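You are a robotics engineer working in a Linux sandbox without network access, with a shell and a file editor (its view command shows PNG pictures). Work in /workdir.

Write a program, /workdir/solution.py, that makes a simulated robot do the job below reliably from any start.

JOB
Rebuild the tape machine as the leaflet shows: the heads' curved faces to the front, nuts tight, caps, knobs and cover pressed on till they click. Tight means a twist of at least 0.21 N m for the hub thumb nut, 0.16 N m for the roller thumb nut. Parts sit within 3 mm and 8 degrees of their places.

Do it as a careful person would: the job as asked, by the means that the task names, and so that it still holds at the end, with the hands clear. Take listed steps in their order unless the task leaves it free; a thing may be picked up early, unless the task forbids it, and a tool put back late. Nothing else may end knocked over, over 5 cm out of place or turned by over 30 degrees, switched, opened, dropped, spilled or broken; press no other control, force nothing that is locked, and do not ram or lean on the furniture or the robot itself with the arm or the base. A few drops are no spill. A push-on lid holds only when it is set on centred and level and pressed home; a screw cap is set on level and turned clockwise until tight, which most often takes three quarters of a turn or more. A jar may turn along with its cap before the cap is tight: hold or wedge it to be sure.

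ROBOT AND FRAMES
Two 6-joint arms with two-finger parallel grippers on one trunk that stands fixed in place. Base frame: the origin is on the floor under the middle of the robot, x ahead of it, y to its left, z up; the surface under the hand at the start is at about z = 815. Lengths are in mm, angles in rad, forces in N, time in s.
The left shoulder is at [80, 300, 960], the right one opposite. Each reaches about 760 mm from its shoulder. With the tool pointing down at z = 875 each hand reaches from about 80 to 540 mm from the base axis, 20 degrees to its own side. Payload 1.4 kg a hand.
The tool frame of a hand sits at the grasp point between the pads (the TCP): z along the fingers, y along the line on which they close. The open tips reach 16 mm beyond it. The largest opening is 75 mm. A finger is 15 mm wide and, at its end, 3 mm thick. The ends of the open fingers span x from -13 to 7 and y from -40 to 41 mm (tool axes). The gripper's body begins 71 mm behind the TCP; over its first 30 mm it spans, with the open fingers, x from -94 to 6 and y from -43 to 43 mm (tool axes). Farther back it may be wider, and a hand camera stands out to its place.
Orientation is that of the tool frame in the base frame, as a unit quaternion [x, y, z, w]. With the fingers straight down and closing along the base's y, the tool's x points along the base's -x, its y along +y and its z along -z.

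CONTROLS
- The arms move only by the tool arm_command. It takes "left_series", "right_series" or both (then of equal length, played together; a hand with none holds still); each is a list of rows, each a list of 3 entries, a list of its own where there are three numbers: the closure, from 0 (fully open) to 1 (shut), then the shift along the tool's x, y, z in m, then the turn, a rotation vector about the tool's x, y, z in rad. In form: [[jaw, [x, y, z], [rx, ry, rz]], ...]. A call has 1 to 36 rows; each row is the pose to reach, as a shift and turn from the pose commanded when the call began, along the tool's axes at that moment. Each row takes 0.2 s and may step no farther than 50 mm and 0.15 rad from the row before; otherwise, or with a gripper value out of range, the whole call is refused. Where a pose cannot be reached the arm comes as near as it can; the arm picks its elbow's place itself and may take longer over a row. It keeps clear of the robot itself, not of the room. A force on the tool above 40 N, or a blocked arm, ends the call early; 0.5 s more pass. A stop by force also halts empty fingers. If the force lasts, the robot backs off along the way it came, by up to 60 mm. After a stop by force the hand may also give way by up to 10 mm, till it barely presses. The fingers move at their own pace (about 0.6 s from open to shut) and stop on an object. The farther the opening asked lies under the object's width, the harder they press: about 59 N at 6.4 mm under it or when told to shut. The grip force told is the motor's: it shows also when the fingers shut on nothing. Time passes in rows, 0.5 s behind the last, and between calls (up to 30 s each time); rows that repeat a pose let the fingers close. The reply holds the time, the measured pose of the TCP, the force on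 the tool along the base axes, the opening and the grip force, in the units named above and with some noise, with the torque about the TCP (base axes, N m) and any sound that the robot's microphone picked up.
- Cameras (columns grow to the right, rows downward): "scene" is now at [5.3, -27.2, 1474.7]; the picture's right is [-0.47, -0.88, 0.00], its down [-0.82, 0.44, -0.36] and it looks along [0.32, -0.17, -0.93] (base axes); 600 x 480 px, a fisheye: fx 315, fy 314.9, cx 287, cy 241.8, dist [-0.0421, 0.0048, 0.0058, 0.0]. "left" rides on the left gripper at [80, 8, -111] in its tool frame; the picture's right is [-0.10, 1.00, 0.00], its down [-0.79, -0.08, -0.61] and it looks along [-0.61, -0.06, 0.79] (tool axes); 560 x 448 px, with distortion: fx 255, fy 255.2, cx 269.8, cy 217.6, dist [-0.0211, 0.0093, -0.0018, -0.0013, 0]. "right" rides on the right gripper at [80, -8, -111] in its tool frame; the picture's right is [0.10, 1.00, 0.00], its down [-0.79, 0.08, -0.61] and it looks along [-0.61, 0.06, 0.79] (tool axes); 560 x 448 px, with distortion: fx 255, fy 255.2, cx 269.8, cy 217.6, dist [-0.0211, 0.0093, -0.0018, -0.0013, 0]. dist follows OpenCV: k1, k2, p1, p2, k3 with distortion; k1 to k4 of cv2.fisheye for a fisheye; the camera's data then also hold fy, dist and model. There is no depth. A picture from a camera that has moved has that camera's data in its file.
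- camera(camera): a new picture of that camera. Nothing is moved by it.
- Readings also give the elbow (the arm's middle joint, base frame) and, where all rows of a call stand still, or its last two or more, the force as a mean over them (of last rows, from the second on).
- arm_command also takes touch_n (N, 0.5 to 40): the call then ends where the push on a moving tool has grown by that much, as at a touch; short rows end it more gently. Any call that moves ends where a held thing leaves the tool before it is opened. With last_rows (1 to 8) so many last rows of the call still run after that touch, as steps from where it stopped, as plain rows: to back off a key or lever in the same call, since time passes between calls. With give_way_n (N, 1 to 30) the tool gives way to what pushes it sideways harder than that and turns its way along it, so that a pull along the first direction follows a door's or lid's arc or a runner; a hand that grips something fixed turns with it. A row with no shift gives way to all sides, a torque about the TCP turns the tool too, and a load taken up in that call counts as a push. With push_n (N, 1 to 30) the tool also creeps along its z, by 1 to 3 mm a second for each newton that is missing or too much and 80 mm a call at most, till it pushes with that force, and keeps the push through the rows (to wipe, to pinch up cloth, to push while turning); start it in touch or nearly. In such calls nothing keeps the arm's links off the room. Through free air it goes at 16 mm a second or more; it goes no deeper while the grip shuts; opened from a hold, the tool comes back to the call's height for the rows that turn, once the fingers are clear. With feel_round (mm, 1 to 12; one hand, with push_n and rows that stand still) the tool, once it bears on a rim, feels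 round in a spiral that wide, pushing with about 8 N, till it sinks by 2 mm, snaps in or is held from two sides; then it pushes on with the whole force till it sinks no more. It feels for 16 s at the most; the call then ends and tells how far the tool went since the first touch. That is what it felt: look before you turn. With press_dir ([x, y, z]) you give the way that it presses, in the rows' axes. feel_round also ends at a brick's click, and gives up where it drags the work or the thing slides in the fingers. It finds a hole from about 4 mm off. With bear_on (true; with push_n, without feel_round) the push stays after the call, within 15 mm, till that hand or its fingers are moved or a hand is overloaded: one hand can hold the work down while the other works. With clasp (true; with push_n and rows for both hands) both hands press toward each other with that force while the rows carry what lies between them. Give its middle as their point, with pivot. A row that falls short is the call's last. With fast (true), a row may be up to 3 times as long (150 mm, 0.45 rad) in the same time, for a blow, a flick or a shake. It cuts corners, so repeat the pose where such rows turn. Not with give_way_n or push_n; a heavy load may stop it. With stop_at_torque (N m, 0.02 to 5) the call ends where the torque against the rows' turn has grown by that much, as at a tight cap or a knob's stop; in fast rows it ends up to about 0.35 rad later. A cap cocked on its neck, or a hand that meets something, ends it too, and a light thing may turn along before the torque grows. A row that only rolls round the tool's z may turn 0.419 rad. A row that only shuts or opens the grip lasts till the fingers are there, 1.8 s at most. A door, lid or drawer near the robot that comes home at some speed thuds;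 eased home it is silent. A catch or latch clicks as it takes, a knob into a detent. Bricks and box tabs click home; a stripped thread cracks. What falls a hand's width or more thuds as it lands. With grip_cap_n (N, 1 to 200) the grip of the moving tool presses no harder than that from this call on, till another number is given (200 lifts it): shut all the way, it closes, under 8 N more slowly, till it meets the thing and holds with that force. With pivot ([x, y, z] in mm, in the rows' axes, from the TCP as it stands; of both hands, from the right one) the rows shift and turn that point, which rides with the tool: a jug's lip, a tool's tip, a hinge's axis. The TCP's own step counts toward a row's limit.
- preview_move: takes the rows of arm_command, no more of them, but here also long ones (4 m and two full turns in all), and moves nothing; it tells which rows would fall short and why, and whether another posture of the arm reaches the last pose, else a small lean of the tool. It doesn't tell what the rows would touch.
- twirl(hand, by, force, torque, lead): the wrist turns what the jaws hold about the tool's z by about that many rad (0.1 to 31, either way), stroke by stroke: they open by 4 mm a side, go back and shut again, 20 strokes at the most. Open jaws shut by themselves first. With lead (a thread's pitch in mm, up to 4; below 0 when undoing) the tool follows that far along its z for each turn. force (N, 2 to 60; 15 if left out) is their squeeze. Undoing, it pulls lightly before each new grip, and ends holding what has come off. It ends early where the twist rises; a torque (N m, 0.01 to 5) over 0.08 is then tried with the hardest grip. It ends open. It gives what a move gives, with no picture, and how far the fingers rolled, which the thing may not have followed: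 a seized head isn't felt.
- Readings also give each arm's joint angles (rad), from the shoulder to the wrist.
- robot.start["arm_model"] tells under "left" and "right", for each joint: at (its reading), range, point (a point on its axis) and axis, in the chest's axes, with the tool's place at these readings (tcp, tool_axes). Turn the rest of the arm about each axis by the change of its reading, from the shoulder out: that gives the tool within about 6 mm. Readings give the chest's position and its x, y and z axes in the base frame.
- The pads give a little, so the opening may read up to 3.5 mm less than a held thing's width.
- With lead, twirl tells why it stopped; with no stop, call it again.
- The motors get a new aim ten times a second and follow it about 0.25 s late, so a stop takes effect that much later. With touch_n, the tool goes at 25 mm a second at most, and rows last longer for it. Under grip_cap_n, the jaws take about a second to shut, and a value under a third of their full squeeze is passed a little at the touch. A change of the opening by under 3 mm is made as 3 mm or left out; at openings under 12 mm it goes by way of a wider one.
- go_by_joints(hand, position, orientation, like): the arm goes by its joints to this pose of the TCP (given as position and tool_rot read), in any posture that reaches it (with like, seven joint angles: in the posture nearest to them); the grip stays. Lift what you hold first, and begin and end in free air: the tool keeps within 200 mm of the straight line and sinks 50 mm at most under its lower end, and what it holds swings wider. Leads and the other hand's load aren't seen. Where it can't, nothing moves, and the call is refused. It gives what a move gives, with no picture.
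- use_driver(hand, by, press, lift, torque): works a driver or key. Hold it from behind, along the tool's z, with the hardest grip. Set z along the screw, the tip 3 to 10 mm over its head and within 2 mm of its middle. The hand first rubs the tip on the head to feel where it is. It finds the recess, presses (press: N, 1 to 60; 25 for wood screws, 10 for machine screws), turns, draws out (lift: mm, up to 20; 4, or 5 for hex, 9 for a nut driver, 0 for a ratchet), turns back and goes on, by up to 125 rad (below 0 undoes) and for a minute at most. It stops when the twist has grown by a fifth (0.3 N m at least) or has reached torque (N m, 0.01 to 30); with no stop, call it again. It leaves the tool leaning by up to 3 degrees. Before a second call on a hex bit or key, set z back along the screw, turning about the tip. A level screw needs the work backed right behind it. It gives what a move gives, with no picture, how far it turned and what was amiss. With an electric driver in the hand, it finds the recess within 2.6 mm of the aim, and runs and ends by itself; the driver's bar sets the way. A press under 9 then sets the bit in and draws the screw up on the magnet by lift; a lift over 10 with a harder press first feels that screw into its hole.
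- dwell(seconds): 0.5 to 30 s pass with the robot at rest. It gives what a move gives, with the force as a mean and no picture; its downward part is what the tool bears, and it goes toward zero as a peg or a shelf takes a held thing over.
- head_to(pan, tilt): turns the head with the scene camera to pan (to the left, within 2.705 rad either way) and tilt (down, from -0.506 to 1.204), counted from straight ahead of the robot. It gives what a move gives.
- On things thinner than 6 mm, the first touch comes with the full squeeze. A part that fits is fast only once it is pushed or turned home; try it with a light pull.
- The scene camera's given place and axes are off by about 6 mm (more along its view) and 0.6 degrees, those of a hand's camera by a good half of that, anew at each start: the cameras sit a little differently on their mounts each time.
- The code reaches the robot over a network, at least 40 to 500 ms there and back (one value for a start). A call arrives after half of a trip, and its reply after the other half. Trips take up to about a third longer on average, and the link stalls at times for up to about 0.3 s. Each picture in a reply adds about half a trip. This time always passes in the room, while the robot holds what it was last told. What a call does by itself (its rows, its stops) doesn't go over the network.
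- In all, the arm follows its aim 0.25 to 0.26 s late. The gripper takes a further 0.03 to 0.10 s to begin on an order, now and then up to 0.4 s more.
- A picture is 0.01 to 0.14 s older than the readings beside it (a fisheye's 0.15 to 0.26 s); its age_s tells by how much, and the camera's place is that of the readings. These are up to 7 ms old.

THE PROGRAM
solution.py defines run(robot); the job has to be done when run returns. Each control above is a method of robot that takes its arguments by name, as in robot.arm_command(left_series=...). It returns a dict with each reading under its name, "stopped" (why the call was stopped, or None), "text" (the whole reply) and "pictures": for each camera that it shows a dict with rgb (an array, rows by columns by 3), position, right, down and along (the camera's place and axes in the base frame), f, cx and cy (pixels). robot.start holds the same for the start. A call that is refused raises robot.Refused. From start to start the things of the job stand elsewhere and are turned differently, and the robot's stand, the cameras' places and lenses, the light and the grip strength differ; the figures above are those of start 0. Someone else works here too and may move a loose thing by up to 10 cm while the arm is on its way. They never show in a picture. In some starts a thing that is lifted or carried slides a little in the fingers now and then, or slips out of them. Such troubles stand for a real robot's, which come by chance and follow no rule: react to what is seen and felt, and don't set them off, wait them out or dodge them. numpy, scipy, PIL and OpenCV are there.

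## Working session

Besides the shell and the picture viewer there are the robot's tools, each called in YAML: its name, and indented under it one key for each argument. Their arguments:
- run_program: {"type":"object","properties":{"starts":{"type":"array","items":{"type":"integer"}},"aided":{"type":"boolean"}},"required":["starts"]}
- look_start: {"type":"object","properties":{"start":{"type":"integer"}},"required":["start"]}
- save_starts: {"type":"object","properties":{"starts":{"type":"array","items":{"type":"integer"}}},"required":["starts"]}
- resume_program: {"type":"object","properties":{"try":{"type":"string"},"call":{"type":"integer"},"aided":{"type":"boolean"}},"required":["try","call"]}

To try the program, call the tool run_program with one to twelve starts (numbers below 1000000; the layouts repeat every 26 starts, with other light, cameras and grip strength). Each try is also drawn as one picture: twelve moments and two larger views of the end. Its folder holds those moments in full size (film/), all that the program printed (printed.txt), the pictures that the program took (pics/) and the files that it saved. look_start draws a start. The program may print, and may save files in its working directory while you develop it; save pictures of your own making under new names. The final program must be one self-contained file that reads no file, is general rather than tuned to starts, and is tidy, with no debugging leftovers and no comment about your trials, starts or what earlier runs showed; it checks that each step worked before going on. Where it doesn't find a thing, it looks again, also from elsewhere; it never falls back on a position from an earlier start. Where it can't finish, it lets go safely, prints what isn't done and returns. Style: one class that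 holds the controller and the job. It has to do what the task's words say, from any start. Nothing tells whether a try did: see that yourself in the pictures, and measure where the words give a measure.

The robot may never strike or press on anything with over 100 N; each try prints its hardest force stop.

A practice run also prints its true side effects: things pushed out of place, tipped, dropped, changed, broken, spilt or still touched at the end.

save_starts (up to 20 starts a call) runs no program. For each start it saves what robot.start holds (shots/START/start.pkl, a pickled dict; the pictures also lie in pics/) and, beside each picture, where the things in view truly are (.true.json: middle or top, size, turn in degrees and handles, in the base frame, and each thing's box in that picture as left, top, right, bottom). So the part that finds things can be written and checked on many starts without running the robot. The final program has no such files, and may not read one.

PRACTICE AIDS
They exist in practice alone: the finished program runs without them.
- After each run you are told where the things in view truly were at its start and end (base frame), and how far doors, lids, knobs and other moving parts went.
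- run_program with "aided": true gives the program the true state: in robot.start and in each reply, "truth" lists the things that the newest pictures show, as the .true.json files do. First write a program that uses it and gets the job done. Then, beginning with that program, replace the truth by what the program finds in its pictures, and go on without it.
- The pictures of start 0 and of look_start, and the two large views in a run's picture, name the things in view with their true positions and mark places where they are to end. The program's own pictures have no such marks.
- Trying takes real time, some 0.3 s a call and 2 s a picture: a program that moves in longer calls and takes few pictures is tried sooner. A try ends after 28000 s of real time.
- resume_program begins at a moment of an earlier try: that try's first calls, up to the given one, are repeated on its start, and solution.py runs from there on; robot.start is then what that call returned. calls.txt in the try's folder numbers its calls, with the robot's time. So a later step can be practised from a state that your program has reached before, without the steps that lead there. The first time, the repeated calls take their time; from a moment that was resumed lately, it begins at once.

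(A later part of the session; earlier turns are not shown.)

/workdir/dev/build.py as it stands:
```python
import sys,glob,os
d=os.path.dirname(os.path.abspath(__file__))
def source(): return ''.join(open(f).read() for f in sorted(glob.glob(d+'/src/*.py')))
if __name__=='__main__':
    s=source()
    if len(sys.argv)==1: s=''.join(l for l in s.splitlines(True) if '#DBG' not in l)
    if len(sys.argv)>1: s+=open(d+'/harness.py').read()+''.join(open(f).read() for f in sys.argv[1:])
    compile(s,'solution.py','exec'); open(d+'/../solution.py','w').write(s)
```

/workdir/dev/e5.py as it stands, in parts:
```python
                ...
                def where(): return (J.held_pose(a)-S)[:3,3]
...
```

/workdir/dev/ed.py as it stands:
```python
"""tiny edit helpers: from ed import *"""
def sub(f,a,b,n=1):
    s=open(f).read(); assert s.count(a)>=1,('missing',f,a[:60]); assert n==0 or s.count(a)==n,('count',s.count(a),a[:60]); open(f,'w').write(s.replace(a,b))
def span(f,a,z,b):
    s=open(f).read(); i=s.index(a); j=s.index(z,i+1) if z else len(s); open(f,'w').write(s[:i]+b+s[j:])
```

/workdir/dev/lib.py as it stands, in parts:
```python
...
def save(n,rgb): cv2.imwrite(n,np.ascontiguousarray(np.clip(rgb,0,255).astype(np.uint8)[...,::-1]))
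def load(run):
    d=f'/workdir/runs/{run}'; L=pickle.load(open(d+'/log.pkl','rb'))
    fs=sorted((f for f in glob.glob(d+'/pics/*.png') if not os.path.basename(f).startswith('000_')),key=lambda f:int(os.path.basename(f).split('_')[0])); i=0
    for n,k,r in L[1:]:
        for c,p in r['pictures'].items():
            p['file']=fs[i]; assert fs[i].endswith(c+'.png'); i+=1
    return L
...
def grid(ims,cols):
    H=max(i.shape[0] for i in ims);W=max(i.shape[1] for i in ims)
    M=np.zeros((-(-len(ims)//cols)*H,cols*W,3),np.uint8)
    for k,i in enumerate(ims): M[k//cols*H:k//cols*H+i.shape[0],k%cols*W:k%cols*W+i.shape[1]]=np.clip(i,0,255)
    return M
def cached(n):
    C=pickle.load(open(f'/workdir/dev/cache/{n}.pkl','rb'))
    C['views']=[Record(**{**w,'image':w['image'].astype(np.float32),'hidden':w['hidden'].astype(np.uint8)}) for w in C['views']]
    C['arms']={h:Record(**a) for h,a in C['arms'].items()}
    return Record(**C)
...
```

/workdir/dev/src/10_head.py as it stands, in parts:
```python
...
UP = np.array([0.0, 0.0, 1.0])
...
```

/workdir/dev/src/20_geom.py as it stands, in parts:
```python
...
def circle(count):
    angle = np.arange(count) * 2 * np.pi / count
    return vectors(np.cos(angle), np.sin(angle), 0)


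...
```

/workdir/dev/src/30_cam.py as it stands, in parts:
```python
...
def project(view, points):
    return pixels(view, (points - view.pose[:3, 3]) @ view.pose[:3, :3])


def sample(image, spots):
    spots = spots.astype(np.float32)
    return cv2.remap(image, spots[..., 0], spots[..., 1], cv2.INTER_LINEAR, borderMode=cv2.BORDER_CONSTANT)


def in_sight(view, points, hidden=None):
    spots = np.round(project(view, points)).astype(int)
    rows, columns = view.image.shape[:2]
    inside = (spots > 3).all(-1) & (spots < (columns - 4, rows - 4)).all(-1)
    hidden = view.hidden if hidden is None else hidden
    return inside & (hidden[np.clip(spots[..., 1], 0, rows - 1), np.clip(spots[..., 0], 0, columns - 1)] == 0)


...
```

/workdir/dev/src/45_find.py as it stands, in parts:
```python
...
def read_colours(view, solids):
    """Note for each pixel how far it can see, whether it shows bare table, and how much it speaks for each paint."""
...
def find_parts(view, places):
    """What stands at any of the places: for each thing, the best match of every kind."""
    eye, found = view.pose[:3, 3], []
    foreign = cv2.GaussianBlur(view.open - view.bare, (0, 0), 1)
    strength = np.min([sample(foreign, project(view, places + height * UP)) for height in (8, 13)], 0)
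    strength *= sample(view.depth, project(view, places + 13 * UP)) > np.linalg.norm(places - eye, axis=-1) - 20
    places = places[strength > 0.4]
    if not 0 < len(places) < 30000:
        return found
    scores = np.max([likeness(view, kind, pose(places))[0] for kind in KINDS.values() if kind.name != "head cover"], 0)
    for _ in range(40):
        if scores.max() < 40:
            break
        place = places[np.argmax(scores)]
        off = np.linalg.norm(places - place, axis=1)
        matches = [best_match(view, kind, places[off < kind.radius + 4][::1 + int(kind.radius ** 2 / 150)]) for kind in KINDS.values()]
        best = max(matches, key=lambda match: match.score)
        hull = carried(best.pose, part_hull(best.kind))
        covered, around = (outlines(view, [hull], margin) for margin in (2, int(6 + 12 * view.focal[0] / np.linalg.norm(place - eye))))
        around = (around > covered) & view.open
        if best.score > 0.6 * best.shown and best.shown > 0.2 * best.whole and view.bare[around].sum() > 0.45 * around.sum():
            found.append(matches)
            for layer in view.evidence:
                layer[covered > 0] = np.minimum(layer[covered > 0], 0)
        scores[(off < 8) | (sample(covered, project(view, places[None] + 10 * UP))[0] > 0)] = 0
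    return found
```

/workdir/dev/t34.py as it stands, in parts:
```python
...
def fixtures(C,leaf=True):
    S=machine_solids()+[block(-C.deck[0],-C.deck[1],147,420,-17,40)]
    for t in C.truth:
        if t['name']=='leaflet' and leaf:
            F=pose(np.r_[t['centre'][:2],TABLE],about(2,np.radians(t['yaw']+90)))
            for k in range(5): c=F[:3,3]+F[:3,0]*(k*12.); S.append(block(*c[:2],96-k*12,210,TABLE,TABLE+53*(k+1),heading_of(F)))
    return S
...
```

```bash
cd /workdir/dev; python3 - <<'E'
from ed import *
span('src/30_cam.py',"def sample(","def in_sight",'''def sample(image, spots):
    flat = spots.reshape(-1, 2).astype(np.float32)
    rows = np.resize(flat, (len(flat) // 512 + 1, 512, 2))
    values = cv2.remap(image, rows, None, cv2.INTER_LINEAR, borderMode=cv2.BORDER_CONSTANT)
    return values.reshape(-1, *image.shape[2:])[:len(flat)].reshape(spots.shape[:-1] + image.shape[2:])


''')
sub('src/45_find.py',"sample(covered, project(view, places[None] + 10 * UP))[0]","sample(covered, project(view, places + 10 * UP))")
E
export OMP_NUM_THREADS=1; time (python3 t34.py det0.pkl 0 2 4 6 & python3 t34.py det1.pkl 1 3 5 7; wait); python3 t35.py 1
```

```text
1 16; 0 18; 3 16; 2 19; 5 17; 4 17; 7 17; 6 18; erase head        |  29 miss  1 llr 6.0 d 1.1  |  27 miss  0 llr 7.1 d 1.6  yaw90% 0.05
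record head       |  27 miss  9 llr 4.6 d 1.2  |  25 miss  2 llr 5.4 d 1.9  yaw90% 0.08
playback head     |  25 miss  2 llr 5.5 d 1.3  |  20 miss  1 llr 6.8 d 1.4  yaw90% 0.04
head cover        |  30 miss  1 llr 7.2 d 5.0  |  14 miss  0 llr 5.8 d 7.7 guide rol:2 yaw90% 1.69
pinch roller      |  28 miss  1 llr 3.1 d 2.4 hub thumb:10 |  21 miss  0 llr 4.5 d 2.1 hub thumb:1
capstan sleeve    |  29 miss 10 llr 2.9 d 1.8  |  23 miss  1 llr 4.2 d 1.5 
roller thumb nut  |  31 miss  9 llr 3.9 d 1.4  |  31 miss  2 llr 4.5 d 1.7 guide rol:1,roller ca:1
guide roller      |  54 miss  3 llr 6.8 d 1.5 reel tabl:2 |  55 miss  2 llr 6.9 d 1.6 reel tabl:1
roller cap        |  64 miss 17 llr 4.9 d 1.6  |  43 miss  0 llr 5.8 d 1.6 
reel table        |  54 miss  0 llr 4.2 d 2.7  |  41 miss  0 llr 4.6 d 2.1 
hub adaptor       |  53 miss  0 llr 5.4 d 3.8 reel tabl:1 |  39 miss  0 llr 5.8 d 3.0 
hub thumb nut     |  42 miss  7 llr 4.0 d 2.2  |  45 miss  0 llr 5.1 d 2.1 reel tabl:3
level knob        |  62 miss  9 llr 4.4 d 1.3 reel tabl:4 |  47 miss  0 llr 5.2 d 1.7 
false 550 [(('reel table', True), 108), (('head cover', True), 97), (('head cover', False), 97), (('erase head', True), 39), (('reel table', False), 39), (('guide roller', False), 33), (('level knob', False), 25), (('erase head', False), 23), (('hub thumb nut', False), 15), (('hub adaptor', False), 15), (('hub thumb nut', True), 13), (('pinch roller', False), 12), (('roller thumb nut', False), 11), (('pinch roller', True), 7), (('capstan sleeve', False), 6), (('level knob', True), 2), (('roller cap', False), 2), (('hub adaptor', True), 2), (('playback head', False), 2), (('roller thumb nut', True), 1), (('guide roller', True), 1)]
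black         [-0.85  0.52 -0.04] [0.22 0.11 0.01] [-0.89  0.43 -0.04] [0.31 0.19 0.02]
black shade   [-1.27  0.17 -0.03] [0.28 0.18 0.02] [-0.91  0.09 -0.01] [0.35 0.19 0.02]
blue          [ 0.06 -0.18 -0.06] [0.11 0.15 0.02] [-0.02 -0.27 -0.06] [0.06 0.13 0.02]
blue shade    [-0.9  -0.53 -0.04] [0.26 0.11 0.02] [-0.59 -0.39 -0.03] [0.16 0.15 0.02]
brass         [-0.12  1.54  0.27] [0.24 0.42 0.13] [-0.17  1.19  0.12] [0.16 0.43 0.1 ]
brass shade   [-0.8   0.79  0.17] [0.17 0.4  0.11] [-0.54  0.61  0.09] [0.2  0.33 0.07]
cream         [ 0.62  0.47 -0.01] [0.16 0.18 0.02] [ 0.69  0.56 -0.01] [0.07 0.05 0.01]
cream shade   [ 0.09  0.49 -0.  ] [0.21 0.1  0.01] [ 0.09  0.58 -0.01] [0.19 0.07 0.01]
green         [-0.03  0.33  0.36] [0.14 0.06 0.13] [-0.08  0.32  0.34] [0.09 0.11 0.11]
green shade   [-0.99 -0.01  0.34] [0.28 0.08 0.12] [-0.77  0.02  0.22] [0.25 0.15 0.15]
orange        [0.07 1.64 0.09] [0.1  0.33 0.07] [0.08 1.58 0.05] [0.1  0.35 0.07]
orange shade  [-0.51  1.87  0.02] [0.27 0.23 0.05] [-0.42  1.88  0.04] [0.26 0.38 0.08]
red           [-0.12  1.37 -0.43] [0.11 0.28 0.09] [-0.12  1.21 -0.39] [0.1  0.29 0.1 ]
red shade     [-0.98  1.11 -0.5 ] [0.26 0.31 0.1 ] [-0.68  0.82 -0.35] [0.2  0.42 0.15]
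steel         [ 0.36  0.5  -0.04] [0.22 0.12 0.01] [ 0.21  0.47 -0.04] [0.2  0.11 0.01]
steel shade   [-0.38  0.13 -0.02] [0.15 0.15 0.02] [-0.44  0.16 -0.03] [0.15 0.11 0.01]
white         [ 0.64  0.42 -0.05] [0.1  0.08 0.01] [ 0.6   0.43 -0.05] [0.1  0.07 0.01]
white shade   [ 0.21  0.42 -0.04] [0.18 0.07 0.01] [ 0.29  0.39 -0.05] [0.12 0.07 0.01]
yellow        [0.26 1.28 0.29] [0.05 0.36 0.11] [0.3  1.08 0.2 ] [0.07 0.29 0.09]
yellow shade  [-0.2   1.32  0.28] [0.17 0.31 0.12] [-0.04  0.96  0.17] [0.13 0.25 0.07]
real	1m11.382s
user	2m15.275s
sys	0m1.825s
```

```bash
cd /workdir/dev; cat > t36.py <<'E'
from lib import *
import sys
R=sum((pickle.load(open(f,'rb')) for f in ('det0.pkl','det1.pkl')),[]); ims=[]
from t34 import fixtures
for a in sys.argv[1:]:
    n,i=map(int,a.split(':')); C=cached(n); v=C.views[i]; read_colours(v,fixtures(C))
    im=np.ascontiguousarray((v.image*np.where(v.open,1,.55)[...,None]).astype(np.uint8))
    for x in R:
        if x['n']==n and x['i']==i:
            p=tuple(project(v,x['p'][None]+10*UP)[0].astype(int).tolist())
            if x['name'] is None: cv2.circle(im,p,9,(255,0,0),1); cv2.putText(im,x['kind'][:4],(p[0]+8,p[1]),0,.35,(255,80,80),1)
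            elif not x['ok'] and x['vis']>.3: cv2.circle(im,p,11,(255,0,255),1)
    ims.append(im)
save('m.png',grid(ims,3))
E
python3 - <<'E'
import pickle,collections
R=sum((pickle.load(open(f'/workdir/dev/{f}','rb')) for f in ('det0.pkl','det1.pkl')),[])
print(collections.Counter((x['n'],x['i']) for x in R if x['name'] is None and not x['fish']).most_common(8))
print(collections.Counter((x['n'],x['i']) for x in R if x['name'] and not x['ok'] and x['vis']>.7).most_common(12))
E
python3 t36.py 0:0 1:1 4:2 2:4 3:15 5:7
```

```text
[((3, 17), 12), ((6, 18), 10), ((3, 9), 10), ((0, 9), 9), ((4, 17), 9), ((0, 18), 7), ((2, 9), 7), ((2, 7), 6)]
[((2, 0), 10), ((6, 0), 8), ((6, 1), 8), ((2, 2), 7), ((2, 21), 7), ((6, 2), 7), ((2, 1), 5), ((1, 1), 5), ((0, 1), 3), ((0, 21), 2), ((4, 1), 2), ((0, 7), 1)]
```

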